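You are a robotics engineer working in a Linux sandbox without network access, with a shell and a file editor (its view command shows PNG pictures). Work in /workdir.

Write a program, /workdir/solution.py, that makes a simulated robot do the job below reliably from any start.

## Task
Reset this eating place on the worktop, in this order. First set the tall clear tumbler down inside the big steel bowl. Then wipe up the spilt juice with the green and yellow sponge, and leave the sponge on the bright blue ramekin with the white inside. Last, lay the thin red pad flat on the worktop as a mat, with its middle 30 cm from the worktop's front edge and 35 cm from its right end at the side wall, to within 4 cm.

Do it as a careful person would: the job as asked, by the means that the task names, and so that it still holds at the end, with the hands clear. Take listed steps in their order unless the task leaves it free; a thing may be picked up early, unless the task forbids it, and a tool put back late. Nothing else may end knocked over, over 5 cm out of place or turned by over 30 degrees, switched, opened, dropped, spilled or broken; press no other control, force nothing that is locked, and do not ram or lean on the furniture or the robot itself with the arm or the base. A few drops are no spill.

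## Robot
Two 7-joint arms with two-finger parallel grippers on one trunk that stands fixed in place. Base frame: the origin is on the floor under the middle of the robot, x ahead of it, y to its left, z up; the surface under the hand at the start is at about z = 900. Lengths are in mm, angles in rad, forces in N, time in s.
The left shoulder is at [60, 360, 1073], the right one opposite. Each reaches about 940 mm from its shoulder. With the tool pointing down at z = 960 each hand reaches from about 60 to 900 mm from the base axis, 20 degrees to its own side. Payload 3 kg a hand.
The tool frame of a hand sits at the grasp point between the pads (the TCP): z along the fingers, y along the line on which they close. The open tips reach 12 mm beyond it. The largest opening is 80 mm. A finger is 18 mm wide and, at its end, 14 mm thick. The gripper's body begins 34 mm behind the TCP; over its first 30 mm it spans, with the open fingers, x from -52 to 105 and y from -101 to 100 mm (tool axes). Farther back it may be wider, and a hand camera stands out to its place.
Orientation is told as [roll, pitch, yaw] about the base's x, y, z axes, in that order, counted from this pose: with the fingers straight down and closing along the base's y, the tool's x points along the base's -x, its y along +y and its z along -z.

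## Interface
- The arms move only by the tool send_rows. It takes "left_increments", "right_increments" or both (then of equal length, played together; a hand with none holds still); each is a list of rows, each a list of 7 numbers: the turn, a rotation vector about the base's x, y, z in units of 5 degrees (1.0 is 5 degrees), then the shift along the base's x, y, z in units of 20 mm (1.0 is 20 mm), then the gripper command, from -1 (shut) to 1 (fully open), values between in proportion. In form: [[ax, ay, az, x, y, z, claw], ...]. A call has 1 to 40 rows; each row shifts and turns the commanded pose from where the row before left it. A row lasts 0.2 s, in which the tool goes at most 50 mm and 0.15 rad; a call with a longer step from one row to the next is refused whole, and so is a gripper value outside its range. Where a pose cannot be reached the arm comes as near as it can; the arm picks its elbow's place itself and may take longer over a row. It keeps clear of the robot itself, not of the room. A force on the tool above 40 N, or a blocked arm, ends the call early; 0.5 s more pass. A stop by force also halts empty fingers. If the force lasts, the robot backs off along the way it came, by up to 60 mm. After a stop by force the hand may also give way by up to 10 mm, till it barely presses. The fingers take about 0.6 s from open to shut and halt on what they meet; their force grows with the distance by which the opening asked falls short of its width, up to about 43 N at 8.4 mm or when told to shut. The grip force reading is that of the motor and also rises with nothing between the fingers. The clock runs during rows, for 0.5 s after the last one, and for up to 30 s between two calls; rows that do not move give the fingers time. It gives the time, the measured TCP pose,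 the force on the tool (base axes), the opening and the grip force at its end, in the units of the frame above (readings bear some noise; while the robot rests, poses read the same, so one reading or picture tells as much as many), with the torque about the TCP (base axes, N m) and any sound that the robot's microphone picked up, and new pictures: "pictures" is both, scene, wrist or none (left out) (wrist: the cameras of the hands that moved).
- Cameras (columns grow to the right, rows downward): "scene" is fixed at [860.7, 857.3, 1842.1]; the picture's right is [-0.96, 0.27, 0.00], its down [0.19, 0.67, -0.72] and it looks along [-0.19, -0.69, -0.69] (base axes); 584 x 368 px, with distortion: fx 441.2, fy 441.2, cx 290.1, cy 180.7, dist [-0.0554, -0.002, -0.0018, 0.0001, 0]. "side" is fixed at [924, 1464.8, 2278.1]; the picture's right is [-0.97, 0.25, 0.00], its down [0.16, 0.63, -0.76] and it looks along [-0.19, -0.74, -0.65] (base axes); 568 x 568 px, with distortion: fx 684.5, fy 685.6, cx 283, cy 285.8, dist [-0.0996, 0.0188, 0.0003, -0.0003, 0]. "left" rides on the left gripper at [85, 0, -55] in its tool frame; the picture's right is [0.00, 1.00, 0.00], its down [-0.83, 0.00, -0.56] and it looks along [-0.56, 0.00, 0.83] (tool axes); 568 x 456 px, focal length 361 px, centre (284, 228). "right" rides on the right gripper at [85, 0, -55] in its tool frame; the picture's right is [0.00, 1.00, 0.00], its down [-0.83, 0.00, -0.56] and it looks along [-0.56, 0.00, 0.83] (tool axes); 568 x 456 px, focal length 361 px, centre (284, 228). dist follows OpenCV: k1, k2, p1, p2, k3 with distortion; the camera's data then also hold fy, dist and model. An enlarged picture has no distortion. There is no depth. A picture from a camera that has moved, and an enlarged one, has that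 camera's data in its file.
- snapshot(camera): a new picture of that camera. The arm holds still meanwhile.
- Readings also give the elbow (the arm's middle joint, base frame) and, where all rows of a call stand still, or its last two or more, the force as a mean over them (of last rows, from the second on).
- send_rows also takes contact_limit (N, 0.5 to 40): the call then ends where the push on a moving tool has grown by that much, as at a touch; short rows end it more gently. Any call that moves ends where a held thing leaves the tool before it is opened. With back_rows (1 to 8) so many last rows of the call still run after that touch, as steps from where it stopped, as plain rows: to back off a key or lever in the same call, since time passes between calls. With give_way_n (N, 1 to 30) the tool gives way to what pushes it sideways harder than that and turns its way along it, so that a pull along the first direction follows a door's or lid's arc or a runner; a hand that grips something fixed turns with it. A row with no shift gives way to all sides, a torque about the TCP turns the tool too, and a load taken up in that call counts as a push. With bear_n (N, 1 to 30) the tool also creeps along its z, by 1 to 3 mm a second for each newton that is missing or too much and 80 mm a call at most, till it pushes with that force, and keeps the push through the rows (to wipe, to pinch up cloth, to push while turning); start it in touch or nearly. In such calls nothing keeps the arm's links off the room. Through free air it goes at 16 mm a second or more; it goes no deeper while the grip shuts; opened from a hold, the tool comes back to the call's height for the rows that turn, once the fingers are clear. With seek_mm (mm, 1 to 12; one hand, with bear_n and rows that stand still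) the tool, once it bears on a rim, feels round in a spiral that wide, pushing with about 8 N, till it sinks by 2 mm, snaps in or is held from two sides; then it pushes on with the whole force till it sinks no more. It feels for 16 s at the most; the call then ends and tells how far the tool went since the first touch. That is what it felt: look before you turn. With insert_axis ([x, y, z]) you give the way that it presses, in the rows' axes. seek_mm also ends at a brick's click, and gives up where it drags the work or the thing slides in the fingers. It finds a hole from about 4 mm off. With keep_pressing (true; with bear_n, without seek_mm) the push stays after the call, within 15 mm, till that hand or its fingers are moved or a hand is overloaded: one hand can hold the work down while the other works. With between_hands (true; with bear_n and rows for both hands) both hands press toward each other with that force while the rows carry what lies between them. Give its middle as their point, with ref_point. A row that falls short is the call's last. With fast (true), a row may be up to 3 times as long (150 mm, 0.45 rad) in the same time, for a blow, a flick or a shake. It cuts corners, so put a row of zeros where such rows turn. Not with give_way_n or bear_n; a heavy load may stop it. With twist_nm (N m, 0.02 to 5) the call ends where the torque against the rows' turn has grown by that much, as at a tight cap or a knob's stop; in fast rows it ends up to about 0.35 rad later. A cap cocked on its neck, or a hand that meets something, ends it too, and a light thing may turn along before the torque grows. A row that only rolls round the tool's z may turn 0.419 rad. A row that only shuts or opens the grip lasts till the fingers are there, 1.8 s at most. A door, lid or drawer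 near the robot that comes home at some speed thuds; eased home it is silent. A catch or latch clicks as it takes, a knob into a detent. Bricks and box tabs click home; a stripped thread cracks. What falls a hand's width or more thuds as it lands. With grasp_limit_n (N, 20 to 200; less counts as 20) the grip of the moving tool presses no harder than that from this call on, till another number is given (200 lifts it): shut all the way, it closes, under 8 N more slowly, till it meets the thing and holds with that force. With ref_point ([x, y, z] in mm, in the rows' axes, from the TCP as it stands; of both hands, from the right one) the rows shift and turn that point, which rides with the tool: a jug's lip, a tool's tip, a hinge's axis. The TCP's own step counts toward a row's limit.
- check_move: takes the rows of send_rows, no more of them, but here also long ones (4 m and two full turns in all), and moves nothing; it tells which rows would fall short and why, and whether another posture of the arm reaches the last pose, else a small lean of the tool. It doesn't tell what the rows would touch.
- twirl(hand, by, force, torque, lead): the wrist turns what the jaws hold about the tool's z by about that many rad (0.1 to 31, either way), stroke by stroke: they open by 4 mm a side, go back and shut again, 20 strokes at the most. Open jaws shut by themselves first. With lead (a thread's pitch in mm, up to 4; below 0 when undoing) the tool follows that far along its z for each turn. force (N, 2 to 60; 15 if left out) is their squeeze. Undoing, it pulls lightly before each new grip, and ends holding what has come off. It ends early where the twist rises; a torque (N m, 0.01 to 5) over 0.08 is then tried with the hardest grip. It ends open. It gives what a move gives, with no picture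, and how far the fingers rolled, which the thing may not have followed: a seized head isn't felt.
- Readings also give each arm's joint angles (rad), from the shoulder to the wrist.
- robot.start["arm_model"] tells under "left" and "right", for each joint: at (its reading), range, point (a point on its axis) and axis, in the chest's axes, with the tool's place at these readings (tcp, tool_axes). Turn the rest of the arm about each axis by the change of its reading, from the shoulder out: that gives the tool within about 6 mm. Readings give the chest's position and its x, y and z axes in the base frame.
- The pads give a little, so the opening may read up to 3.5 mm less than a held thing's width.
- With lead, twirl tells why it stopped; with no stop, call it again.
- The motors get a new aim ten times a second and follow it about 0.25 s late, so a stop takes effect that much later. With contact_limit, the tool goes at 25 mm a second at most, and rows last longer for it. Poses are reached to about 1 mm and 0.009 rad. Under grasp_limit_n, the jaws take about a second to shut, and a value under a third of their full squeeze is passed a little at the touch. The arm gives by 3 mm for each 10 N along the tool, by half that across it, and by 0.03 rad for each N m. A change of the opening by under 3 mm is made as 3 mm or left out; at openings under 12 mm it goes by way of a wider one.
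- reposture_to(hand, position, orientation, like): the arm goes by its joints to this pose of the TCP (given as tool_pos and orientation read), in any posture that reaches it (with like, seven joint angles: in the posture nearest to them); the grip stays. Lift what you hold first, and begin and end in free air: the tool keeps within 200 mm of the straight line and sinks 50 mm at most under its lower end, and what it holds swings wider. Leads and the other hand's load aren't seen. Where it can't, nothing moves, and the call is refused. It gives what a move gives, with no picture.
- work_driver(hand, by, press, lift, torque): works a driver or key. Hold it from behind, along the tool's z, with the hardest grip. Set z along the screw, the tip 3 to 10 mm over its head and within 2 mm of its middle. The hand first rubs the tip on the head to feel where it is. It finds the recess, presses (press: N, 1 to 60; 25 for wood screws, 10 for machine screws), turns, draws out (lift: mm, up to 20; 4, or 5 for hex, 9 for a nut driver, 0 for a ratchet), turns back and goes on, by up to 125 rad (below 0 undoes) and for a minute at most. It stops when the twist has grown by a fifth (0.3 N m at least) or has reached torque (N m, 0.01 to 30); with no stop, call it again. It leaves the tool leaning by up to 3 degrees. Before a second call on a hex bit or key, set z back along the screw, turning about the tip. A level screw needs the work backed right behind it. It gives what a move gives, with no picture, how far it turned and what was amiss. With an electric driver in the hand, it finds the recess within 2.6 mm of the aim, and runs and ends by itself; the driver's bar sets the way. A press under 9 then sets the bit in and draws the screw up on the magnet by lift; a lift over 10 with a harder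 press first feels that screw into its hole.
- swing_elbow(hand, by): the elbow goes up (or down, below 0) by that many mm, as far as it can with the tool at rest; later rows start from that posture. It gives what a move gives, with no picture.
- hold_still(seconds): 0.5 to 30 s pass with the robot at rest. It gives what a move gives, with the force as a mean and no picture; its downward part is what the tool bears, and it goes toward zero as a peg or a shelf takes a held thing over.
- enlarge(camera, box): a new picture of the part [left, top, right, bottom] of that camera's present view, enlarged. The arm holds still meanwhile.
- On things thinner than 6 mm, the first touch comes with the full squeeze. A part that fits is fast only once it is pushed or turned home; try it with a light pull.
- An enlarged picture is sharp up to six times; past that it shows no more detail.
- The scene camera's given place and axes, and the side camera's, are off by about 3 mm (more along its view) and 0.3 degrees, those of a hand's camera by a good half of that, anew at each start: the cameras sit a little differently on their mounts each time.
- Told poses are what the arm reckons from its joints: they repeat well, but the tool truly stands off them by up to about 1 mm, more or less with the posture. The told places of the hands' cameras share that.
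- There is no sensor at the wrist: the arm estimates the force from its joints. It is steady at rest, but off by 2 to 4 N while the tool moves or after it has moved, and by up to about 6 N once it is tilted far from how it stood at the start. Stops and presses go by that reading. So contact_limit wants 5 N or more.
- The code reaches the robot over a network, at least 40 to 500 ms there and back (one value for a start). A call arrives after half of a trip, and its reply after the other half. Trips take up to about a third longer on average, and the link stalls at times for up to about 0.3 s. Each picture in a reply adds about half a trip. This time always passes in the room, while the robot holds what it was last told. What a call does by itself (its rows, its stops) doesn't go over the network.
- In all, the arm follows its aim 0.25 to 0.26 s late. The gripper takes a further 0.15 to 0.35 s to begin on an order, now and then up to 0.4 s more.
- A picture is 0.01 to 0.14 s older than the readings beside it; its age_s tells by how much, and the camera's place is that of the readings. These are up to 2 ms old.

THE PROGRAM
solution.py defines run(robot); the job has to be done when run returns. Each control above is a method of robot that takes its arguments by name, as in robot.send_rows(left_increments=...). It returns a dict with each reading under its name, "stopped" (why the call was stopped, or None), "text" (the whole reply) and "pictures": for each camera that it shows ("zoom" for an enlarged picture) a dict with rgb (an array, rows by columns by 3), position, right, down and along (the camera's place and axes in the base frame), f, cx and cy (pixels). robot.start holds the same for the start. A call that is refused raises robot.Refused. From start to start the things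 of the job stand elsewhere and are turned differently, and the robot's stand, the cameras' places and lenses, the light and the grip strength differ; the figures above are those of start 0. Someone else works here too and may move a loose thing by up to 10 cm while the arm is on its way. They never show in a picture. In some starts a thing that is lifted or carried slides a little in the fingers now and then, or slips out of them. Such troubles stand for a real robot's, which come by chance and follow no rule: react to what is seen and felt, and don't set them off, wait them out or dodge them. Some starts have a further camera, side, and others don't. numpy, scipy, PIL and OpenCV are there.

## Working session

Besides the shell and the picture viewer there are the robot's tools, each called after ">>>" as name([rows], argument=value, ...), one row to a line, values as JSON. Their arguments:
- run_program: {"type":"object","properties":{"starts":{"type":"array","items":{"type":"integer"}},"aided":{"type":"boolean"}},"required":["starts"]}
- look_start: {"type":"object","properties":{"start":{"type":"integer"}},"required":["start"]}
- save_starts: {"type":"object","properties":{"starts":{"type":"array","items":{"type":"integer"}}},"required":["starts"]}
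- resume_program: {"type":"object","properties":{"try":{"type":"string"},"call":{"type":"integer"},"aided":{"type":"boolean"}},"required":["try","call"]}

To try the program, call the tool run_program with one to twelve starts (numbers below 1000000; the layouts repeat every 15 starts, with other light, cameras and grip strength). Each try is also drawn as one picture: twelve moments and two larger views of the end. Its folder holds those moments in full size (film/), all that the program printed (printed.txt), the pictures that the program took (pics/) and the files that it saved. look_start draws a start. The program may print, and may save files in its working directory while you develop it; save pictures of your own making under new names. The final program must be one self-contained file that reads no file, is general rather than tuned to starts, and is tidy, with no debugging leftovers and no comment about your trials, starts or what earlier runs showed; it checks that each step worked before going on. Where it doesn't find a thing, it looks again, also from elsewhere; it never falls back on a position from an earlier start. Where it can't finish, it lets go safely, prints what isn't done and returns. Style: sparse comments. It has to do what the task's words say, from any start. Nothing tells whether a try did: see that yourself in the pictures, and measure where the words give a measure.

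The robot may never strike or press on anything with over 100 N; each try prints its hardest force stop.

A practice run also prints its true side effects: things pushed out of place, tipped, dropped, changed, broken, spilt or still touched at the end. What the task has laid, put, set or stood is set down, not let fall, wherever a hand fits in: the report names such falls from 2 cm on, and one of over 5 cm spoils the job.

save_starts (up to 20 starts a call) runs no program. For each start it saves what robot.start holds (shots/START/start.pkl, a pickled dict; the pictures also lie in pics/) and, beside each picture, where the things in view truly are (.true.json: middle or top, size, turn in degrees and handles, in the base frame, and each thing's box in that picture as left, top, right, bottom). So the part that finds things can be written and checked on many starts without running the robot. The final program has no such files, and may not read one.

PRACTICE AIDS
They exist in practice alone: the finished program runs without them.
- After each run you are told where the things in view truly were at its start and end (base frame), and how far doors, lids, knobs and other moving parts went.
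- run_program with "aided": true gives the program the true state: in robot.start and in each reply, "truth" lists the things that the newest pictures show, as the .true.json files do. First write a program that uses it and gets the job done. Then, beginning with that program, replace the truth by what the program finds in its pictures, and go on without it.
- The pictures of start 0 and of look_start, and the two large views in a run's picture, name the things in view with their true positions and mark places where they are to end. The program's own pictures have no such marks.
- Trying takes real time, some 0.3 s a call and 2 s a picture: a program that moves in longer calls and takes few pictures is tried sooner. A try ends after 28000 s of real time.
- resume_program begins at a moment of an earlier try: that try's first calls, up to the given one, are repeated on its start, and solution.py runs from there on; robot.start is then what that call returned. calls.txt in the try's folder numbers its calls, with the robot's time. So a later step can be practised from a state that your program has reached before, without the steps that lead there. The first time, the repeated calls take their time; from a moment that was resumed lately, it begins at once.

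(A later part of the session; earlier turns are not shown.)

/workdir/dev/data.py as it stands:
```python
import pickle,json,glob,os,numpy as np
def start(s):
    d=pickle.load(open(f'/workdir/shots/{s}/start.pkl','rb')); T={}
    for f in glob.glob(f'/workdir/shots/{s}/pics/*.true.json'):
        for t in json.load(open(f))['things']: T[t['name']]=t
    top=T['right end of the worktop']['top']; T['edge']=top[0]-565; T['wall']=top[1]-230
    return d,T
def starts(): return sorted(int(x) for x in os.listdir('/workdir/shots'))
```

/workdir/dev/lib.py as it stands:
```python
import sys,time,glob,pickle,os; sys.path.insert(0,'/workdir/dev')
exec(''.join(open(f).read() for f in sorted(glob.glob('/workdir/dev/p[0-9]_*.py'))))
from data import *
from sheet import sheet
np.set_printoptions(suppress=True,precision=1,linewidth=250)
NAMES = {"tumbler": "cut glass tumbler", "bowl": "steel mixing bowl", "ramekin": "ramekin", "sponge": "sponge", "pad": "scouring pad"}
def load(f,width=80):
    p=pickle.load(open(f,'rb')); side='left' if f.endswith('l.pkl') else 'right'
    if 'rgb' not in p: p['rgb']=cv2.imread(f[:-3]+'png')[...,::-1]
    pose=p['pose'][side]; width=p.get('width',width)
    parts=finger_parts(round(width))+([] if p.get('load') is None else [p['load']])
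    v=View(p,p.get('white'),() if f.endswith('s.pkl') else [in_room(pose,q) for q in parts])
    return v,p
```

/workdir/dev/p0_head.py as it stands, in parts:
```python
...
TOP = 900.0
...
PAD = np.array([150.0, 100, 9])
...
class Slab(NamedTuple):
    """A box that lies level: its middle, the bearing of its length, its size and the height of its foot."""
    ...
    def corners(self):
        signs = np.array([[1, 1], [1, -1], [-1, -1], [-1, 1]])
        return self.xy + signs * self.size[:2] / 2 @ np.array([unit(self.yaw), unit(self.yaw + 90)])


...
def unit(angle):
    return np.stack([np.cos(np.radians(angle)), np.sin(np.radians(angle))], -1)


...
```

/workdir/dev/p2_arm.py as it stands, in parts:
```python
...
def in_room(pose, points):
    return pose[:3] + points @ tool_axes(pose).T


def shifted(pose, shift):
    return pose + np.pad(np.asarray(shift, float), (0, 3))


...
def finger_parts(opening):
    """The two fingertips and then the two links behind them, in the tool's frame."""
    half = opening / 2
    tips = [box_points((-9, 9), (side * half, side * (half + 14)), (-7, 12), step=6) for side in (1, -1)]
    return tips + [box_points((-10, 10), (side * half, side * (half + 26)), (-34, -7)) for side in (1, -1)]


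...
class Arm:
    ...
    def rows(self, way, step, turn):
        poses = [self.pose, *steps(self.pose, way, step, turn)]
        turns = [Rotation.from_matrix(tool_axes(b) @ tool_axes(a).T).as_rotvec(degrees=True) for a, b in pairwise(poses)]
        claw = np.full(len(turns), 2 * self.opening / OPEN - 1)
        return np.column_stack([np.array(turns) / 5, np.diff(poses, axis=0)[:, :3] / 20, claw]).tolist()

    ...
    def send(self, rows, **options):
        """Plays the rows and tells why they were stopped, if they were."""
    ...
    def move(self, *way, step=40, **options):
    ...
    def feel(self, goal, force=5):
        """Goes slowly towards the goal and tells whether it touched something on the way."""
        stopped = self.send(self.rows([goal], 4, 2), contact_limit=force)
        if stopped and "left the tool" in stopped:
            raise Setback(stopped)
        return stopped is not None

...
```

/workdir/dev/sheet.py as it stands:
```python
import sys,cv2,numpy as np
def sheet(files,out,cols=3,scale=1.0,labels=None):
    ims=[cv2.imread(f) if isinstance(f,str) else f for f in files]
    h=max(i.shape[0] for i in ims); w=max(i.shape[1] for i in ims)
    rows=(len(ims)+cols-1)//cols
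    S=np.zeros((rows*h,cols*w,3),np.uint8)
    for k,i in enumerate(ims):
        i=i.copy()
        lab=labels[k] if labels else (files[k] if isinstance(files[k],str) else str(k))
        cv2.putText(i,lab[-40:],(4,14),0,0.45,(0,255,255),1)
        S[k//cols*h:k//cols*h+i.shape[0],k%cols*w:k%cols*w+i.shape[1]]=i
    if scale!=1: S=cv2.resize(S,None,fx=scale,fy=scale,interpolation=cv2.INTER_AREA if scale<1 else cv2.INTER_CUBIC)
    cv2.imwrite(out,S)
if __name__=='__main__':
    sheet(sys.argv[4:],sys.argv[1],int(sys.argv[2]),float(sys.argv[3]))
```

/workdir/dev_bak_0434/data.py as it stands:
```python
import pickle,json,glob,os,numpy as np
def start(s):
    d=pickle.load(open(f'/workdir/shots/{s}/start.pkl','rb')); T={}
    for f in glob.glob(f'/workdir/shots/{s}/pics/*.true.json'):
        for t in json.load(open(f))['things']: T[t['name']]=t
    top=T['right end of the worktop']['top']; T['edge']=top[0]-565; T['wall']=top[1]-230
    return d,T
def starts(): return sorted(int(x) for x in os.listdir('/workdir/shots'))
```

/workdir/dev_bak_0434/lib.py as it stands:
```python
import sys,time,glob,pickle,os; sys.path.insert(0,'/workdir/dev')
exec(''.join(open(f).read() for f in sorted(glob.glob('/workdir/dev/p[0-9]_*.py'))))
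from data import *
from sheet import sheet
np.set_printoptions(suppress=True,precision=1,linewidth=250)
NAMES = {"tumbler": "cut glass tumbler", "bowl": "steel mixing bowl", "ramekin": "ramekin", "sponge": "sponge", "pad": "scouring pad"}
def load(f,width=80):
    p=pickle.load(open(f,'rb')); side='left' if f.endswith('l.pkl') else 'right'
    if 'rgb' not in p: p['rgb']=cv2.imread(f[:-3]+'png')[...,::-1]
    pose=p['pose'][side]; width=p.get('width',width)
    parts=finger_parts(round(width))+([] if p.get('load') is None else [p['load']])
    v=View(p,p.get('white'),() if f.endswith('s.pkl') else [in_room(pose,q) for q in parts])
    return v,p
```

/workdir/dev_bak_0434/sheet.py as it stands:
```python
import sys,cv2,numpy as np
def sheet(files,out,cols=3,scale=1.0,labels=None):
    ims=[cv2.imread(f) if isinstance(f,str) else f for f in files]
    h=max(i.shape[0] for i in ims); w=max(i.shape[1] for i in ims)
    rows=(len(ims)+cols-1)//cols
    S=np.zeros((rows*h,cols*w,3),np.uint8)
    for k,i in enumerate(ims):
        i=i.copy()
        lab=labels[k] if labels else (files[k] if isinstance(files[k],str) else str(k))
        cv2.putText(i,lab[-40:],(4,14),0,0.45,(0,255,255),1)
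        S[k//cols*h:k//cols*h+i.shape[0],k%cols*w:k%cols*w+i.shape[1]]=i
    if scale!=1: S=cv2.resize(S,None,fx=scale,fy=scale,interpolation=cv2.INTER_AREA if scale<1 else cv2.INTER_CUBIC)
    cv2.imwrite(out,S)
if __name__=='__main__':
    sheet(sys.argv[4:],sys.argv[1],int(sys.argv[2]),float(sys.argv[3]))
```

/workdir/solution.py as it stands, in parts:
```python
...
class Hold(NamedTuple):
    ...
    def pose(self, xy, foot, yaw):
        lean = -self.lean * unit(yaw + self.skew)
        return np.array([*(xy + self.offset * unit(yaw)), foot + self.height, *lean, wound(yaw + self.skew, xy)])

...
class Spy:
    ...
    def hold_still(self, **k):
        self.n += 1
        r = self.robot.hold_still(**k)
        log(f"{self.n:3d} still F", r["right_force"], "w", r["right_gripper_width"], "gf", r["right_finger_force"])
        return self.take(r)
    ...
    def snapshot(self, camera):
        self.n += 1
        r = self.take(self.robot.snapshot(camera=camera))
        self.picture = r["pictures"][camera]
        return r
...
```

>>> run_program(starts=[28,23,15,3,5,10], aided=true)

```text
start 28: the program ran to its end; ended at 250 s after 120 calls; force stops 0; side effects: none; picture: runs/012_start28/film.png
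truly, at the start (base frame, mm): cut glass tumbler middle [871.0, -304.0, 959.0], turned 154.0 degrees; steel mixing bowl middle [593.0, 193.0, 953.0], turned -8.0 degrees; sponge middle [590.0, -37.0, 916.0]; ramekin middle [925.0, -25.0, 923.0], turned 177.0 degrees; scouring pad middle [601.0, -296.0, 905.0], turned -3.0 degrees; right end of the worktop top [1065.0, -320.0, 900.0], turned -90.0 degrees
truly, at the end (base frame, mm): cut glass tumbler middle [595.0, 191.0, 962.0], turned -161.0 degrees; steel mixing bowl middle [593.0, 193.0, 953.0], turned -8.0 degrees; sponge middle [930.0, -25.0, 962.0]; ramekin middle [925.0, -25.0, 923.0], turned 177.0 degrees; scouring pad middle [796.0, -194.0, 905.0], turned 1.0 degrees; right end of the worktop top [1065.0, -320.0, 900.0], turned -90.0 degrees
truly, parts that move: dial turns from 0 (shut) to 355 (open) degrees: 0 at the start, 0 to 0 on the way, 0 at the end; kitchen scale tare button slides from 0 (shut) to 2 (open) mm: -0 at the start, -0 to -0 on the way, -0 at the end
All done.

start 23: the program ran to its end; ended at 219 s after 112 calls; force stops 0; side effects: none; picture: runs/012_start23/film.png
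truly, at the start (base frame, mm): cut glass tumbler middle [811.0, -203.0, 959.0], turned -128.0 degrees; steel mixing bowl middle [530.0, 170.0, 953.0], turned -90.0 degrees; sponge middle [535.0, 6.0, 916.0]; ramekin middle [700.0, 20.0, 923.0], turned -90.0 degrees; scouring pad middle [484.0, -248.0, 905.0], turned 3.0 degrees; right end of the worktop top [965.0, -320.0, 900.0], turned -90.0 degrees; oil bottle cap middle [820.0, 285.0, 1113.0], turned -80.0 degrees; yellow egg separator middle [720.0, 138.0, 944.0], turned -115.0 degrees; clean floral bowl middle [730.0, 160.0, 928.0], turned -90.0 degrees; salt pot middle [700.0, 285.0, 920.0], turned -90.0 degrees; oil bottle middle [820.0, 285.0, 1009.0], turned -80.0 degrees; lemon juice jug middle [715.0, 395.0, 940.0], turned 110.0 degrees
truly, at the end (base frame, mm): cut glass tumbler middle [528.0, 165.0, 962.0], turned -91.0 degrees; steel mixing bowl middle [530.0, 170.0, 953.0], turned -90.0 degrees; sponge middle [694.0, 18.0, 962.0]; ramekin middle [700.0, 20.0, 923.0], turned -90.0 degrees; scouring pad middle [695.0, -197.0, 905.0], turned 2.0 degrees; right end of the worktop top [965.0, -320.0, 900.0], turned -90.0 degrees
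truly, parts that move: dial turns from 0 (shut) to 355 (open) degrees: 0 at the start, 0 to 0 on the way, 0 at the end; kitchen scale tare button slides from 0 (shut) to 2 (open) mm: -0 at the start, -0 to -0 on the way, -0 at the end
All done.

start 15: the program ran to its end; ended at 171 s after 103 calls; force stops 0; side effects: none; picture: runs/012_start15/film.png
truly, at the start (base frame, mm): cut glass tumbler middle [756.0, -277.0, 959.0], turned 153.0 degrees; steel mixing bowl middle [508.0, 276.0, 953.0], turned -77.0 degrees; sponge middle [571.0, 74.0, 916.0]; ramekin middle [700.0, 20.0, 923.0], turned -90.0 degrees; scouring pad middle [537.0, -334.0, 905.0], turned 161.0 degrees; right end of the worktop top [965.0, -320.0, 900.0], turned -90.0 degrees; oil bottle cap middle [820.0, 285.0, 1113.0], turned -80.0 degrees; yellow egg separator middle [720.0, 138.0, 944.0], turned -115.0 degrees; clean floral bowl middle [730.0, 160.0, 928.0], turned -90.0 degrees; salt pot middle [700.0, 285.0, 920.0], turned -90.0 degrees; oil bottle middle [820.0, 285.0, 1009.0], turned -80.0 degrees; lemon juice jug middle [715.0, 395.0, 940.0], turned 110.0 degrees
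truly, at the end (base frame, mm): cut glass tumbler middle [502.0, 274.0, 962.0], turned -159.0 degrees; steel mixing bowl middle [508.0, 276.0, 953.0], turned -77.0 degrees; sponge middle [702.0, 24.0, 962.0]; ramekin middle [700.0, 20.0, 923.0], turned -90.0 degrees; scouring pad middle [697.0, -199.0, 905.0], turned 160.0 degrees; right end of the worktop top [965.0, -320.0, 900.0], turned -90.0 degrees
truly, parts that move: dial turns from 0 (shut) to 355 (open) degrees: 0 at the start, 0 to 0 on the way, 0 at the end; kitchen scale tare button slides from 0 (shut) to 2 (open) mm: -0 at the start, -0 to -0 on the way, -0 at the end
All done.

start 3: the program ran to its end; ended at 211 s after 135 calls; force stops 0; side effects: none; picture: runs/012_start3/film.png
truly, at the start (base frame, mm): cut glass tumbler middle [764.0, -226.0, 959.0], turned -38.0 degrees; steel mixing bowl middle [504.0, 157.0, 953.0], turned -179.0 degrees; sponge middle [461.0, -49.0, 916.0]; ramekin middle [733.0, -39.0, 923.0], turned -170.0 degrees; scouring pad middle [606.0, -412.0, 905.0], turned -128.0 degrees; right end of the worktop top [965.0, -320.0, 900.0], turned -90.0 degrees; oil bottle cap middle [820.0, 285.0, 1113.0], turned -80.0 degrees; yellow egg separator middle [720.0, 138.0, 944.0], turned -115.0 degrees; oil bottle middle [820.0, 285.0, 1009.0], turned -80.0 degrees; clean floral bowl middle [730.0, 160.0, 928.0], turned -90.0 degrees; salt pot middle [700.0, 285.0, 920.0], turned -90.0 degrees; lemon juice jug middle [715.0, 395.0, 940.0], turned 110.0 degrees
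truly, at the end (base frame, mm): cut glass tumbler middle [502.0, 155.0, 962.0], turned -2.0 degrees; steel mixing bowl middle [504.0, 157.0, 953.0], turned -179.0 degrees; sponge middle [735.0, -39.0, 962.0]; ramekin middle [733.0, -39.0, 923.0], turned -170.0 degrees; scouring pad middle [672.0, -444.0, 905.0], turned -135.0 degrees; right end of the worktop top [965.0, -320.0, 900.0], turned -90.0 degrees
truly, parts that move: dial turns from 0 (shut) to 355 (open) degrees: 0 at the start, 0 to 0 on the way, 0 at the end; kitchen scale tare button slides from 0 (shut) to 2 (open) mm: -0 at the start, -0 to -0 on the way, -0 at the end
set the tumbler in the bowl: stopped in row 4 (right hand): the held thing left the tool; the commanded pose is now the measured one
lay the pad in its place: the pad is not at its place
lay the pad in its place: the pad is not at its place
lay the pad in its place: the pad is not at its place
lay the pad in its place: the pad is not at its place
lay the pad in its place: the pad is not at its place
Not done: lay the pad in its place

start 5: the program ran to its end; ended at 189 s after 103 calls; force stops 0; side effects: none; picture: runs/012_start5/film.png
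truly, at the start (base frame, mm): cut glass tumbler middle [733.0, -303.0, 959.0], turned -119.0 degrees; steel mixing bowl middle [530.0, 120.0, 953.0], turned -90.0 degrees; sponge middle [588.0, -81.0, 916.0]; ramekin middle [717.0, -77.0, 923.0], turned 18.0 degrees; scouring pad middle [507.0, -387.0, 905.0], turned -12.0 degrees; right end of the worktop top [965.0, -370.0, 900.0], turned -90.0 degrees; oil bottle cap middle [820.0, 235.0, 1113.0], turned -80.0 degrees; yellow egg separator middle [720.0, 88.0, 944.0], turned -115.0 degrees; clean floral bowl middle [730.0, 110.0, 928.0], turned -90.0 degrees; salt pot middle [700.0, 235.0, 920.0], turned -90.0 degrees
truly, at the end (base frame, mm): cut glass tumbler middle [531.0, 119.0, 962.0], turned -82.0 degrees; steel mixing bowl middle [530.0, 120.0, 953.0], turned -90.0 degrees; sponge middle [719.0, -78.0, 962.0]; ramekin middle [717.0, -77.0, 923.0], turned 18.0 degrees; scouring pad middle [695.0, -240.0, 905.0], turned -11.0 degrees; right end of the worktop top [965.0, -370.0, 900.0], turned -90.0 degrees
truly, parts that move: dial turns from 0 (shut) to 355 (open) degrees: 0 at the start, 0 to 0 on the way, 0 at the end; kitchen scale tare button slides from 0 (shut) to 2 (open) mm: -0 at the start, -0 to -0 on the way, -0 at the end
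All done.

start 10: the program ran to its end; ended at 233 s after 142 calls; force stops 0; side effects: none; picture: runs/012_start10/film.png
truly, at the start (base frame, mm): cut glass tumbler middle [778.0, -183.0, 959.0], turned -123.0 degrees; steel mixing bowl middle [562.0, 175.0, 953.0], turned -90.0 degrees; sponge middle [571.0, -15.0, 916.0]; ramekin middle [750.0, 20.0, 923.0], turned -90.0 degrees; scouring pad middle [555.0, -437.0, 905.0], turned -32.0 degrees; right end of the worktop top [1015.0, -320.0, 900.0], turned -90.0 degrees; yellow egg separator middle [770.0, 138.0, 944.0], turned -115.0 degrees; clean floral bowl middle [780.0, 160.0, 928.0], turned -90.0 degrees
truly, at the end (base frame, mm): cut glass tumbler middle [562.0, 175.0, 962.0], turned -83.0 degrees; steel mixing bowl middle [562.0, 175.0, 953.0], turned -90.0 degrees; sponge middle [753.0, 20.0, 962.0]; ramekin middle [750.0, 20.0, 923.0], turned -90.0 degrees; scouring pad middle [687.0, -453.0, 905.0], turned -29.0 degrees; right end of the worktop top [1015.0, -320.0, 900.0], turned -90.0 degrees
truly, parts that move: dial turns from 0 (shut) to 355 (open) degrees: 0 at the start, 0 to 0 on the way, 0 at the end; kitchen scale tare button slides from 0 (shut) to 2 (open) mm: -0 at the start, -0 to -0 on the way, -0 at the end
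lay the pad in its place: the pad is not at its place
lay the pad in its place: the pad is not at its place
lay the pad in its place: the pad is not at its place
lay the pad in its place: the pad is not at its place
lay the pad in its place: the pad is not at its place
Not done: lay the pad in its place
```

```bash
cd /workdir; for s in 3 10; do cut -c1-200 runs/012_start$s/log.txt | sed -n '/== lay/,$p' | head -32; done;  cut -c1-200 runs/012_start3/log.txt | sed -n '/== set/,/== wipe/p'
```

```text
== lay the pad in its place
 92 t=150.3 r rows 13 {} [668.6, -388.2, 1189.1] [  -0.   -0. -160.] F [0.3, 0.3, -2.0] w 72.1 gf 0.0 el [189.9, -376.0, 1371.9]  
 93 picture v18
      look ('pad',) pad[3.  0.2] 0.7s
 94 check 11 every row is in reach
      choose 756 (np.float64(21.3), array([ 605.3, -393.6,  918. ,   27.5,  -21.7,  141.7]), 76, None, 'gap', np.float64(20.6)) 0.2s
 95 t=155.4 r rows 14 {} [668.3, -422.6, 1154.4] [  6.  27. 154.] F [-0.5, 1.4, -0.3] w 75.9 gf 0.1 el [128.0, -359.9, 1392.2]  
 96 t=157.2 r rows 6 {} [665.6, -442.4, 1038.2] [ -0.  35. 142.] F [0.2, -1.0, 0.1] w 75.9 gf 0.1 el [162.2, -378.0, 1383.0]  
 97 picture v19
      look ()  0.6s
 98 t=159.7 r rows 5 {} [667.2, -441.3, 940.2] [  0.  35. 142.] F [0.2, -0.7, -0.6] w 75.9 gf 0.1 el [218.1, -394.9, 1356.9]  
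      truth moved scouring pad [606.0, -412.0, 905.0] -> [663.0, -440.0, 905.0] tilt 0
 99 t=161.6 r rows 6 {'contact_limit': 5} [666.7, -442.3, 924.1] [  0.  35. 142.] F [0.5, 0.1, -3.1] w 75.9 gf 0.0 el [227.1, -397.2, 1351.0] stopped in row 6 (right hand): the force on the tool chang
      truth moved scouring pad [663.0, -440.0, 905.0] -> [672.0, -444.0, 904.0] tilt 0
100 t=162.8 r rows 2 {'contact_limit': 8} [666.6, -441.9, 923.8] [ -0.  35. 142.] F [0.2, 0.7, -1.1] w 75.9 gf 0.0 el [226.9, -397.8, 1350.8] stopped in row 2 (right hand): the force on the tool chang
101 t=164.3 r rows 4 {} [666.7, -442.5, 983.7] [ -0.  35. 142.] F [-0.4, 0.3, 0.2] w 75.9 gf 0.2 el [190.8, -388.1, 1371.0]  
102 t=167.3 r rows 12 {} [659.1, -411.4, 1187.8] [  0.   0. 142.] F [-1.2, -0.3, -0.7] w 79.9 gf 0.1 el [179.0, -376.0, 1376.9]  
103 picture v20
      look ('pad',) pad[ 0.7 -1.8] 0.6s
      choose 648 None 1.9s
104 t=172.1 r rows 5 {} [723.4, -411.1, 1188.8] [  0.  -0. 142.] F [0.4, -1.7, 0.8] w 79.9 gf 0.0 el [248.0, -387.8, 1339.0]  
105 picture v21
      look ('pad',) ramekin[-0.5 -2.9] pad[ 1.4 -1.9] 0.7s
!! the pad is not at its place
106 still F [0.5, -1.1, 0.7] w 79.9 gf 0.0
107 t=174.9 r rows 1 {} [723.2, -411.2, 1189.1] [  0.   0. 142.] F [0.5, -1.1, 0.7] w 79.9 gf 0.0 el [247.1, -388.2, 1339.0]  
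108 t=175.8 r rows 1 {} [723.2, -411.2, 1189.1] [  0.   0. 142.] F [0.6, -1.0, 0.8] w 79.9 gf 0.0 el [247.1, -388.2, 1339.0]  
== lay the pad in its place
109 t=176.6 r rows 1 {} [724.3, -411.3, 1189.0] [  0.   0. 142.] F [0.2, -1.2, -0.9] w 79.9 gf 0.1 el [249.0, -387.8, 1338.0]  
110 picture v22
      look ('pad',) ramekin[-3.2  1.1] pad[ 1.3 -2.1] 0.6s
      choose 648 None 1.6s
== lay the pad in its place
 77 t=134.9 r rows 13 {} [503.7, -415.0, 1189.4] [ 0.  0. 40.] F [-0.8, 1.2, 0.6] w 72.2 gf 0.1 el [23.9, -404.1, 1395.1]  
 78 t=135.9 swing right el [23.9, -404.1, 1395.1] 
 79 picture v17
      look ('pad',) ramekin[-1.9 -5.1] pad[-1.1  0.7] sponge[-2.1 -4.9] 0.5s
 80 check 10 every row is in reach
      choose 624 (np.float64(49.1), array([ 504.5, -405. ,  915. ,    0. ,    0. ,  -32.4]), 54, None, 'gap', np.float64(34.8)) 0.3s
 81 t=141.4 r rows 14 {} [473.6, -384.6, 1144.5] [  0.   0. -33.] F [1.0, 0.1, -0.2] w 54.2 gf 0.1 el [-4.9, -379.1, 1393.1]  
 82 t=142.7 r rows 3 {} [473.6, -385.3, 1035.5] [  0.   0. -32.] F [-0.4, -0.5, 0.1] w 54.2 gf 0.0 el [25.1, -380.1, 1397.1]  
 83 picture v18
      look () pad[-1.7  2. ] 0.5s
 84 t=145.2 r rows 5 {} [473.2, -385.4, 936.9] [ -0.  -0. -32.] F [-0.2, 0.8, 0.4] w 54.2 gf 0.1 el [86.1, -373.1, 1398.2]  
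 85 t=147.1 r rows 6 {'contact_limit': 5} [474.2, -385.7, 915.5] [  0.  -0. -32.] F [-2.0, 1.5, 0.3] w 54.2 gf 0.0 el [105.0, -371.2, 1396.1]  
 86 t=149.0 r rows 6 {} [504.6, -404.8, 914.2] [ -0.   0. -32.] F [-1.1, 0.8, -1.8] w 54.2 gf 0.0 el [133.9, -369.1, 1390.9]  
      truth moved scouring pad [555.0, -437.0, 905.0] -> [576.0, -450.0, 905.0] tilt 0
 87 t=149.9 r rows 1 {} [499.8, -401.7, 918.1] [  0.   0. -32.] F [0.2, -1.3, -2.5] w 54.2 gf 0.0 el [126.1, -370.0, 1393.0]  
 88 t=151.4 r rows 4 {} [499.3, -401.9, 977.0] [ -0.   0. -32.] F [-0.3, 0.1, -0.5] w 54.2 gf 0.1 el [84.1, -373.9, 1397.7]  
 89 t=153.7 r rows 8 {} [521.0, -410.1, 1190.1] [  0.   0. -33.] F [-0.8, -0.7, -1.0] w 80.0 gf 0.1 el [41.1, -376.0, 1399.0]  
 90 picture v19
      look ('pad',) pad[-0.6  1.1] 0.6s
 91 check 7 every row is in reach
      choose 468 (np.float64(92.8), array([ 531.6, -445.4,  916.9,    7.5,  -13. ,  -60. ]), 0, None, 'gap', np.float64(34.7)) 0.9s
 92 t=159.8 r rows 11 {} [461.1, -439.3, 1036.9] [ -0. -15. -60.] F [-1.6, 1.1, -0.1] w 0.0 gf 19.7 el [-6.9, -361.8, 1392.9]  
 93 picture v20
      look () pad[-1.8  1. ] 0.6s
 94 t=162.3 r rows 5 {} [460.3, -439.3, 939.2] [ -0. -15. -60.] F [-2.0, -0.3, 0.3] w 0.0 gf 19.9 el [64.8, -365.0, 1399.9]  
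 95 t=164.2 r rows 6 {'contact_limit': 5} [461.6, -439.9, 916.1] [ -0. -15. -60.] F [-1.6, 0.5, -0.1] w 0.0 gf 19.2 el [87.9, -368.0, 1398.1]  
 96 t=166.7 r rows 9 {} [530.5, -445.4, 917.6] [ -0. -15. -60.] F [-0.2, 0.6, -1.5] w 0.0 gf 20.1 el [143.9, -374.1, 1388.0]  
      truth moved scouring pad [576.0, -450.0, 905.0] -> [627.0, -460.0, 905.0] tilt 0
 97 t=167.6 r rows 1 {} [524.5, -444.6, 920.3] [ -0. -15. -60.] F [-2.3, 1.5, -1.0] w 0.0 gf 19.6 el [136.9, -372.8, 1389.9]  
 98 t=169.1 r rows 4 {} [524.8, -444.9, 980.5] [ -0. -15. -60.] F [-2.4, 1.5, -1.9] w 0.0 gf 19.4 el [93.0, -366.1, 1398.0]  
 99 t=171.8 r rows 10 {} [602.5, -397.9, 1188.5] [  0.  -0. -60.] F [-1.9, -0.2, -0.3] w 80.0 gf 0.0 el [120.9, -365.1, 1394.1]  
== set the tumbler in the bowl
  8 t=14.1 r rows 11 {} [695.2, -223.3, 1189.3] [0. 0. 0.] F [1.5, -1.9, 0.4] w 79.9 gf 0.0 el [230.0, -331.1, 1349.9]  
  9 picture v04
      look ('tumbler',) ramekin[-1.1  2.2] tumbler[-1.4  0.6] 1.5s
 10 check 15 every row is in reach
      choose 15 (11.7, array([ 760.4, -225.8, 1006.3,   34.4,    6.6,  190.8]), 80.0, (np.float64(2.294305745404184), np.float64(106.27660817715596), 35, 0.0), 'gap', np.float64(94.1)) 0.0s
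 11 t=19.4 r rows 14 {} [705.1, -226.0, 1174.1] [-11.  -7.  70.] F [1.0, 1.3, -1.5] w 79.9 gf 0.1 el [193.0, -340.9, 1371.0]  
 12 t=22.9 r rows 14 {} [715.3, -231.6, 1155.1] [-19.  21. 147.] F [1.4, -0.1, -1.4] w 79.9 gf 0.0 el [170.1, -346.1, 1380.2]  
 13 t=25.3 r rows 9 {} [721.6, -232.9, 1063.9] [  -0.   35. -169.] F [0.4, -0.6, 0.0] w 79.9 gf 0.0 el [198.0, -351.0, 1369.0]  
 14 picture v05
      look ('tumbler',) ramekin[ 3.4 -1.5] tumbler[ 3.  -2.1] 1.4s
 15 t=28.4 r rows 3 {} [739.0, -233.3, 1043.0] [   0.   35. -169.] F [1.1, 0.3, -1.6] w 79.9 gf 0.0 el [221.1, -351.9, 1357.0]  
 16 t=31.5 r rows 12 {'contact_limit': 7} [763.7, -228.6, 1005.7] [  -0.   35. -169.] F [-0.2, 0.7, -0.1] w 79.9 gf 0.2 el [256.2, -350.0, 1334.0]  
 17 t=33.2 r rows 1 {'grasp_limit_n': 30} [764.2, -228.6, 1005.7] [   0.   35. -169.] F [1.1, 1.0, -1.4] w 67.5 gf 29.0 el [256.2, -350.0, 1334.0]  
 18 still F [1.0, 0.9, -1.5] w 67.5 gf 28.1
 19 t=35.8 r rows 4 {} [764.6, -229.3, 1035.4] [  -0.   35. -169.] F [0.7, -1.9, -4.2] w 67.5 gf 28.5 el [244.0, -353.1, 1343.0]  
      truth moved cut glass tumbler [765.0, -226.0, 959.0] -> [765.0, -227.0, 989.0] tilt 0
 20 still F [0.5, -2.0, -4.1] w 67.5 gf 28.2
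 21 check 11 every row is in reach
      choose 4 (0, array([ 500.8,  155.9, 1010.3,   22.7,   26.6,  229.5]), 80.0, None, 'gap', np.float64(119.3)) 0.0s
 22 t=38.3 r rows 14 {} [763.8, -228.8, 1114.5] [  -0.   35. -169.] F [1.0, -0.3, -1.7] w 32.4 gf 0.0 el [215.1, -353.0, 1360.0] stopped in row 4 (right hand): the held thing left the tool; the comman
      truth moved cut glass tumbler [765.0, -227.0, 989.0] -> [765.0, -220.0, 960.0] tilt 1
!! stopped in row 4 (right hand): the held thing left the tool; the commanded pose is now the measured one
 23 still F [0.3, 0.9, -2.9] w 0.0 gf 21.5
 24 t=40.9 r rows 1 {} [763.7, -228.9, 1114.1] [  -0.   35. -169.] F [0.4, 0.9, -2.9] w 79.9 gf 0.1 el [215.1, -353.0, 1360.0]  
 25 t=41.9 r rows 2 {} [763.6, -228.9, 1145.2] [  -0.   35. -169.] F [1.3, 1.8, -2.9] w 79.9 gf 0.0 el [206.0, -353.1, 1365.0]  
== set the tumbler in the bowl
 26 t=43.9 r rows 7 {} [780.4, -225.6, 1197.4] [   0.   12. -169.] F [0.8, -0.6, -2.3] w 79.9 gf 0.1 el [277.1, -342.9, 1317.0]  
 27 picture v06
      look ('tumbler',) ramekin[ 1.3 -0.4] pad[4.3 1.1] tumbler[ 1.6 -0.7] 1.6s
 28 check 6 every row is in reach
      choose 15 (11.7, array([ 764.4, -221.2, 1006.3,   34.3,    6.8,  191.1]), 80.0, (np.float64(2.294305745404184), np.float64(106.27660817715596), 35, 0.0), 'gap', np.float64(90.2)) 0.0s
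 29 t=48.1 r rows 8 {} [724.7, -228.8, 1063.7] [  -0.   35. -169.] F [1.0, 1.4, -0.8] w 79.9 gf 0.0 el [202.0, -353.1, 1367.2]  
 30 picture v07
      look ('tumbler',) ramekin[ 3.7 -0.7] tumbler[ 3.  -1.4] 1.4s
 31 t=50.9 r rows 3 {} [740.7, -226.2, 1043.1] [  -0.   35. -169.] F [-0.7, 1.4, -3.0] w 79.9 gf 0.2 el [223.8, -353.8, 1355.0]  
 32 t=54.0 r rows 12 {'contact_limit': 7} [765.7, -222.1, 1005.6] [   0.   35. -168.] F [1.1, 1.3, -3.0] w 79.9 gf 0.1 el [257.8, -351.0, 1332.0]  
 33 t=55.8 r rows 1 {'grasp_limit_n': 30} [765.7, -221.8, 1005.8] [   0.   35. -168.] F [0.8, 0.8, -2.4] w 67.5 gf 28.3 el [257.8, -351.0, 1332.0]  
 34 still F [0.9, 0.9, -2.4] w 67.5 gf 28.1
 35 t=58.3 r rows 4 {} [766.2, -222.1, 1035.6] [   0.   35. -168.] F [1.1, 1.0, -5.0] w 67.5 gf 28.2 el [246.1, -353.0, 1341.2]  
      truth moved cut glass tumbler [765.0, -220.0, 959.0] -> [765.0, -220.0, 989.0] tilt 0
 36 still F [1.0, 1.3, -5.1] w 67.5 gf 28.0
 37 check 11 every row is in reach
      choose 4 (0, array([ 500.8,  155.9, 1010.3,   22.7,   26.6,  229.5]), 80.0, None, 'gap', np.float64(119.3)) 0.0s
 38 t=63.0 r rows 14 {} [632.7, -33.3, 1144.9] [  -0.   33. -150.] F [0.3, 0.1, -3.1] w 67.5 gf 27.2 el [148.1, -319.1, 1384.9]  
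      truth moved cut glass tumbler [765.0, -220.0, 989.0] -> [630.0, -33.0, 1098.0] tilt 2
 39 t=65.7 r rows 10 {} [500.5, 156.8, 1144.6] [   0.   35. -130.] F [0.3, 0.6, -2.4] w 67.5 gf 27.7 el [151.0, -289.0, 1378.1]  
      truth moved cut glass tumbler [630.0, -33.0, 1098.0] -> [499.0, 158.0, 1098.0] tilt 1
 40 picture v08
      look ('bowl',) bowl[ 2. -2.] 0.7s
 41 t=68.6 r rows 6 {} [504.4, 153.7, 1054.2] [   0.   35. -130.] F [1.4, 0.4, -3.4] w 67.5 gf 27.8 el [189.1, -278.1, 1362.2]  
      truth moved cut glass tumbler [499.0, 158.0, 1097.0] -> [502.0, 154.0, 1008.0] tilt 1
 42 picture v09l
 43 t=70.6 r rows 2 {} [504.3, 152.7, 1032.9] [  -0.   35. -131.] F [1.8, 0.2, -2.4] w 67.5 gf 27.7 el [198.1, -274.0, 1355.9]  
      truth moved cut glass tumbler [502.0, 154.0, 1008.0] -> [502.0, 154.0, 986.0] tilt 1
 44 t=71.5 swing right el [198.1, -274.0, 1355.9] 
 45 t=73.8 r rows 8 {'contact_limit': 5} [505.0, 153.5, 1009.4] [  -0.   35. -131.] F [-0.1, -1.0, -2.1] w 67.5 gf 27.7 el [208.1, -267.0, 1348.9] stopped in row 8 (right hand): the force on the tool 
      truth moved cut glass tumbler [502.0, 154.0, 986.0] -> [502.0, 154.0, 963.0] tilt 1
 46 still F [0.1, -1.2, -2.0] w 67.5 gf 28.4
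 47 t=76.6 r rows 1 {} [505.0, 153.4, 1009.5] [  -0.   35. -131.] F [0.1, -1.0, -0.4] w 79.9 gf 0.1 el [207.1, -266.7, 1349.1]  
 48 t=78.2 r rows 5 {} [479.0, 121.9, 1066.7] [  -0.   35. -131.] F [2.2, 0.0, -2.1] w 79.9 gf 0.0 el [147.9, -294.1, 1380.9]  
 49 picture v10
      look () bowl[ 3.  -0.7] 0.8s
      stands in 0.099975586
== wipe up the juice
```

```bash
cd /workdir; ls dev; for f in dev/e5* dev/e6*; do echo "--- $f"; head -c 2500 $f; done; head -c 2500 runs/010_start9/printed.txt; grep -il "drag" dev/e*.py; cd dev; python3 - <<'EOF'
from lib import *
import json
for s in range(15):
    T={}
    for f in glob.glob(f'/workdir/shots/{s}/pics/*.true.json'):
        d=json.load(open(f)); d=d if isinstance(d,list) else d.get('things',d)
        for t in d: T[t['name']]=t
    w=T['right end of the worktop']['top']; p=T['scouring pad']
    slab=Slab(np.array(p['centre'][:2]),p['yaw'],PAD)
    print(s, 'pad from edge,wall', p['centre'][0]-w[0]+565, p['centre'][1]-w[1]+230, 'yaw',p['yaw']%180, 'gap', round(slab.corners()[:,1].min()-w[1]+230), p['size'])
EOF
```

```text
a.png
b.png
base.py
base2.py
build.sh
c.png
data.py
e1.py
e2.py
e3.py
e4.py
e5.py
e6.py
edit.py
lib.py
p0_head.py
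p1_see.py
p2_arm.py
p3_job.py
sheet.py
t_close.py
t_grasp.py
t_in.py
t_line.py
t_mask.py
t_see.py
z_log.py
--- dev/e5.py
def run(robot):
    a=A(robot); T=a.truth
    a.go([380,430,1330,0,0,0],h='left'); a.snap('left','v0l')
    a.go([520,-260,1340,-15,0,0]); a.snap('right','v1')
    a.go([520,-80,1300,-15,0,0]); a.snap('right','v2')
    a.snap('scene','v3s')
--- dev/e6.py


def run(robot):
    np.set_printoptions(suppress=True, precision=2, linewidth=220)
    arm = Arm(robot, "right"); out=open('log.txt','w')
    def show(tag, r):
        p=np.array(r['right_tool_pos']); e=np.array(r['right_elbow'])
        a=unit(bearing(p[:2]-SHOULDER[:2])+90)
        print(tag, r['t'], arm.pose.round(), 'q', np.array(r['right_joint angles']), 'el', e.round(), 'off', round((e[:2]-SHOULDER[:2])@a), (r['stopped'] or '')[:60], file=out)
    def go(*p, n=10):
        rows=arm.rows([np.array(p,float)],45,7.5)
        for i in range(0,len(rows),n):
            r=robot.send_rows(right_increments=rows[i:i+n],pictures='none'); arm.note(r); show('go   ',r)
    def still(n):
        r=robot.send_rows(right_increments=[[0,0,0,0,0,0,1]]*n,pictures='none'); arm.note(r); show('still',r)
    def swing(by):
        try:
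            r=robot.swing_elbow(hand='right',by=by); arm.note(r); show('swing',r); print('     ',r['text'][:150].replace('\n',' | '),file=out)
        except robot.Refused as e: print('refused',e,file=out)
    Arm(robot,'left').move(LEFT_PARK)
    go(680,6,1213,0,0,0); go(680,6,1213,0,0,160); still(10)
    go(458,-334,1214,0,0,160); go(387,-395,1145,0,0,54); go(387,-395,1035,0,0,54); still(10); still(10)
    go(604,-218,1035,0,0,54); still(10); swing(200); still(10); still(10)
    go(700,-70,1145,0,20,97); swing(200); go(700,-70,1035,0,20,97); still(10); go(700,-150,1035,0,20,97); still(10); swing(200); still(10)
    go(420,-480,1145,0,0,-40); swing(200); go(420,-480,1000,0,0,-40); go(600,-280,1000,0,0,-40); swing(200)
    go(420,-480,1145,0,0,160); swing(200); go(420,-480,1000,0,0,160); go(600,-280,1000,0,0,160); swing(200)
0 pad from edge,wall 137.0 216.0 yaw 161.0 gap 144 [150.0, 100.0, 9.0]
1 pad from edge,wall 60.0 218.0 yaw 54.0 gap 128 [150.0, 100.0, 9.0]
2 pad from edge,wall 264.0 190.0 yaw 67.0 gap 101 [150.0, 100.0, 9.0]
3 pad from edge,wall 206.0 138.0 yaw 52.0 gap 48 [150.0, 100.0, 9.0]
4 pad from edge,wall 98.0 191.0 yaw 143.0 gap 106 [150.0, 100.0, 9.0]
5 pad from edge,wall 107.0 213.0 yaw 168.0 gap 148 [150.0, 100.0, 9.0]
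6 pad from edge,wall 136.0 200.0 yaw 178.0 gap 147 [150.0, 100.0, 9.0]
7 pad from edge,wall 70.0 286.0 yaw 66.0 gap 197 [150.0, 100.0, 9.0]
8 pad from edge,wall 84.0 302.0 yaw 3.0 gap 248 [150.0, 100.0, 9.0]
9 pad from edge,wall 67.0 126.0 yaw 131.0 gap 37 [150.0, 100.0, 9.0]
10 pad from edge,wall 105.0 113.0 yaw 148.0 gap 31 [150.0, 100.0, 9.0]
11 pad from edge,wall 141.0 140.0 yaw 137.0 gap 52 [150.0, 100.0, 9.0]
12 pad from edge,wall 112.0 198.0 yaw 154.0 gap 120 [150.0, 100.0, 9.0]
13 pad from edge,wall 101.0 254.0 yaw 177.0 gap 200 [150.0, 100.0, 9.0]
14 pad from edge,wall 316.0 222.0 yaw 12.0 gap 157 [150.0, 100.0, 9.0]
```

```bash
cd /workdir; sed -n 100,104p runs/012_start3/calls.txt | cut -c1-150; cat > dev/e7.py <<'EOF'


def run(robot):
    np.set_printoptions(suppress=True, precision=1, linewidth=220)
    robot.start["pictures"] = robot.snapshot(camera="right")["pictures"]
    arm = Arm(robot, "right")
    def pad():
        r = robot.snapshot(camera="right")
        t = [t for t in r["truth"] if t["name"] == "scouring pad"]
        return (np.array(t[0]["centre"]), t[0]["yaw"]) if t else None
    for opening, lean, yaw, force, shift in ((50, 0, 90, 8, (0, 50)), (50, 30, 90, 8, (0, 50)), (0, 0, 90, 5, (0, 40)), (50, 0, 90, 15, (-40, 20)), (50, 30, 90, 6, (-40, 0))):
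        c, y0 = pad()
        arm.opening = opening
        p = np.array([c[0], c[1] + 10, 0, *(-lean * unit(yaw)), yaw])
        p[2] = TOP + 9 - in_room(p, np.concatenate(finger_parts(opening)))[:, 2].min()
        arm.move(shifted(p, [0, 0, 150]), shifted(p, [0, 0, 20]))
        arm.feel(shifted(p, [0, 0, -4]))
        z = arm.pose[2] - p[2]
        s = arm.send(arm.rows([arm.pose + [0, 0, 0, 0, 0, 0], shifted(arm.pose, [*shift, 0])], 5, 5), bear_n=force, insert_axis=[0, 0, -1])
        r = robot.hold_still(seconds=0.5)
        arm.move(shifted(arm.pose, [0, 0, 30]), shifted(arm.pose, [0, 0, 200]))
        c2, y2 = pad()
        print(opening, lean, force, shift, "touch", round(z, 1), "F", r["right_force"], "moved", c2 - c, y2 - y0, s)
EOF
cat dev/p0_head.py dev/p1_see.py dev/p2_arm.py dev/e7.py > solution.py
```

```text
100 162.8 s send_rows
101 164.3 s send_rows
102 167.3 s send_rows
103 167.5 s snapshot
104 172.1 s send_rows
```

>>> resume_program(try="012_start3", call=102, aided=true)

```text
start 3: the program ran to its end; ended at 222 s after 36 calls; force stops 0; side effects: none; picture: runs/013_start3/film.png
truly, at the start (base frame, mm): cut glass tumbler middle [764.0, -226.0, 959.0], turned -38.0 degrees; steel mixing bowl middle [504.0, 157.0, 953.0], turned -179.0 degrees; sponge middle [461.0, -49.0, 916.0]; ramekin middle [733.0, -39.0, 923.0], turned -170.0 degrees; scouring pad middle [606.0, -412.0, 905.0], turned -128.0 degrees; right end of the worktop top [965.0, -320.0, 900.0], turned -90.0 degrees; oil bottle cap middle [820.0, 285.0, 1113.0], turned -80.0 degrees; yellow egg separator middle [720.0, 138.0, 944.0], turned -115.0 degrees; oil bottle middle [820.0, 285.0, 1009.0], turned -80.0 degrees; clean floral bowl middle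 [730.0, 160.0, 928.0], turned -90.0 degrees; salt pot middle [700.0, 285.0, 920.0], turned -90.0 degrees; lemon juice jug middle [715.0, 395.0, 940.0], turned 110.0 degrees
truly, at the end (base frame, mm): cut glass tumbler middle [502.0, 155.0, 962.0], turned -2.0 degrees; steel mixing bowl middle [504.0, 157.0, 953.0], turned -179.0 degrees; sponge middle [735.0, -39.0, 962.0]; ramekin middle [733.0, -39.0, 923.0], turned -170.0 degrees; scouring pad middle [608.0, -300.0, 905.0], turned -134.0 degrees; right end of the worktop top [965.0, -320.0, 900.0], turned -90.0 degrees
truly, parts that move: dial turns from 0 (shut) to 355 (open) degrees: 0 at the start, 0 to 0 on the way, 0 at the end; kitchen scale tare button slides from 0 (shut) to 2 (open) mm: -0 at the start, -0 to -0 on the way, -0 at the end
50 0 8 (0, 50) touch 0.3 F [1.2, -5.2, 7.9] moved [ 1. 45.  0.] 0.0 None
50 30 8 (0, 50) touch 0.0 F [-0.5, -3.9, 7.8] moved [ 0. 47.  0.] 1.0 None
0 0 5 (0, 40) touch 0.3 F [0.5, -3.3, 4.8] moved [ 2. 34.  0.] 0.0 None
50 0 15 (-40, 20) touch 0.1 F [4.1, -3.1, 16.4] moved [-31.  18.   0.] 0.0 None
50 30 6 (-40, 0) touch -0.5 F [4.2, 0.1, 5.3] moved [-36.   0.   0.] 0.0 None
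```

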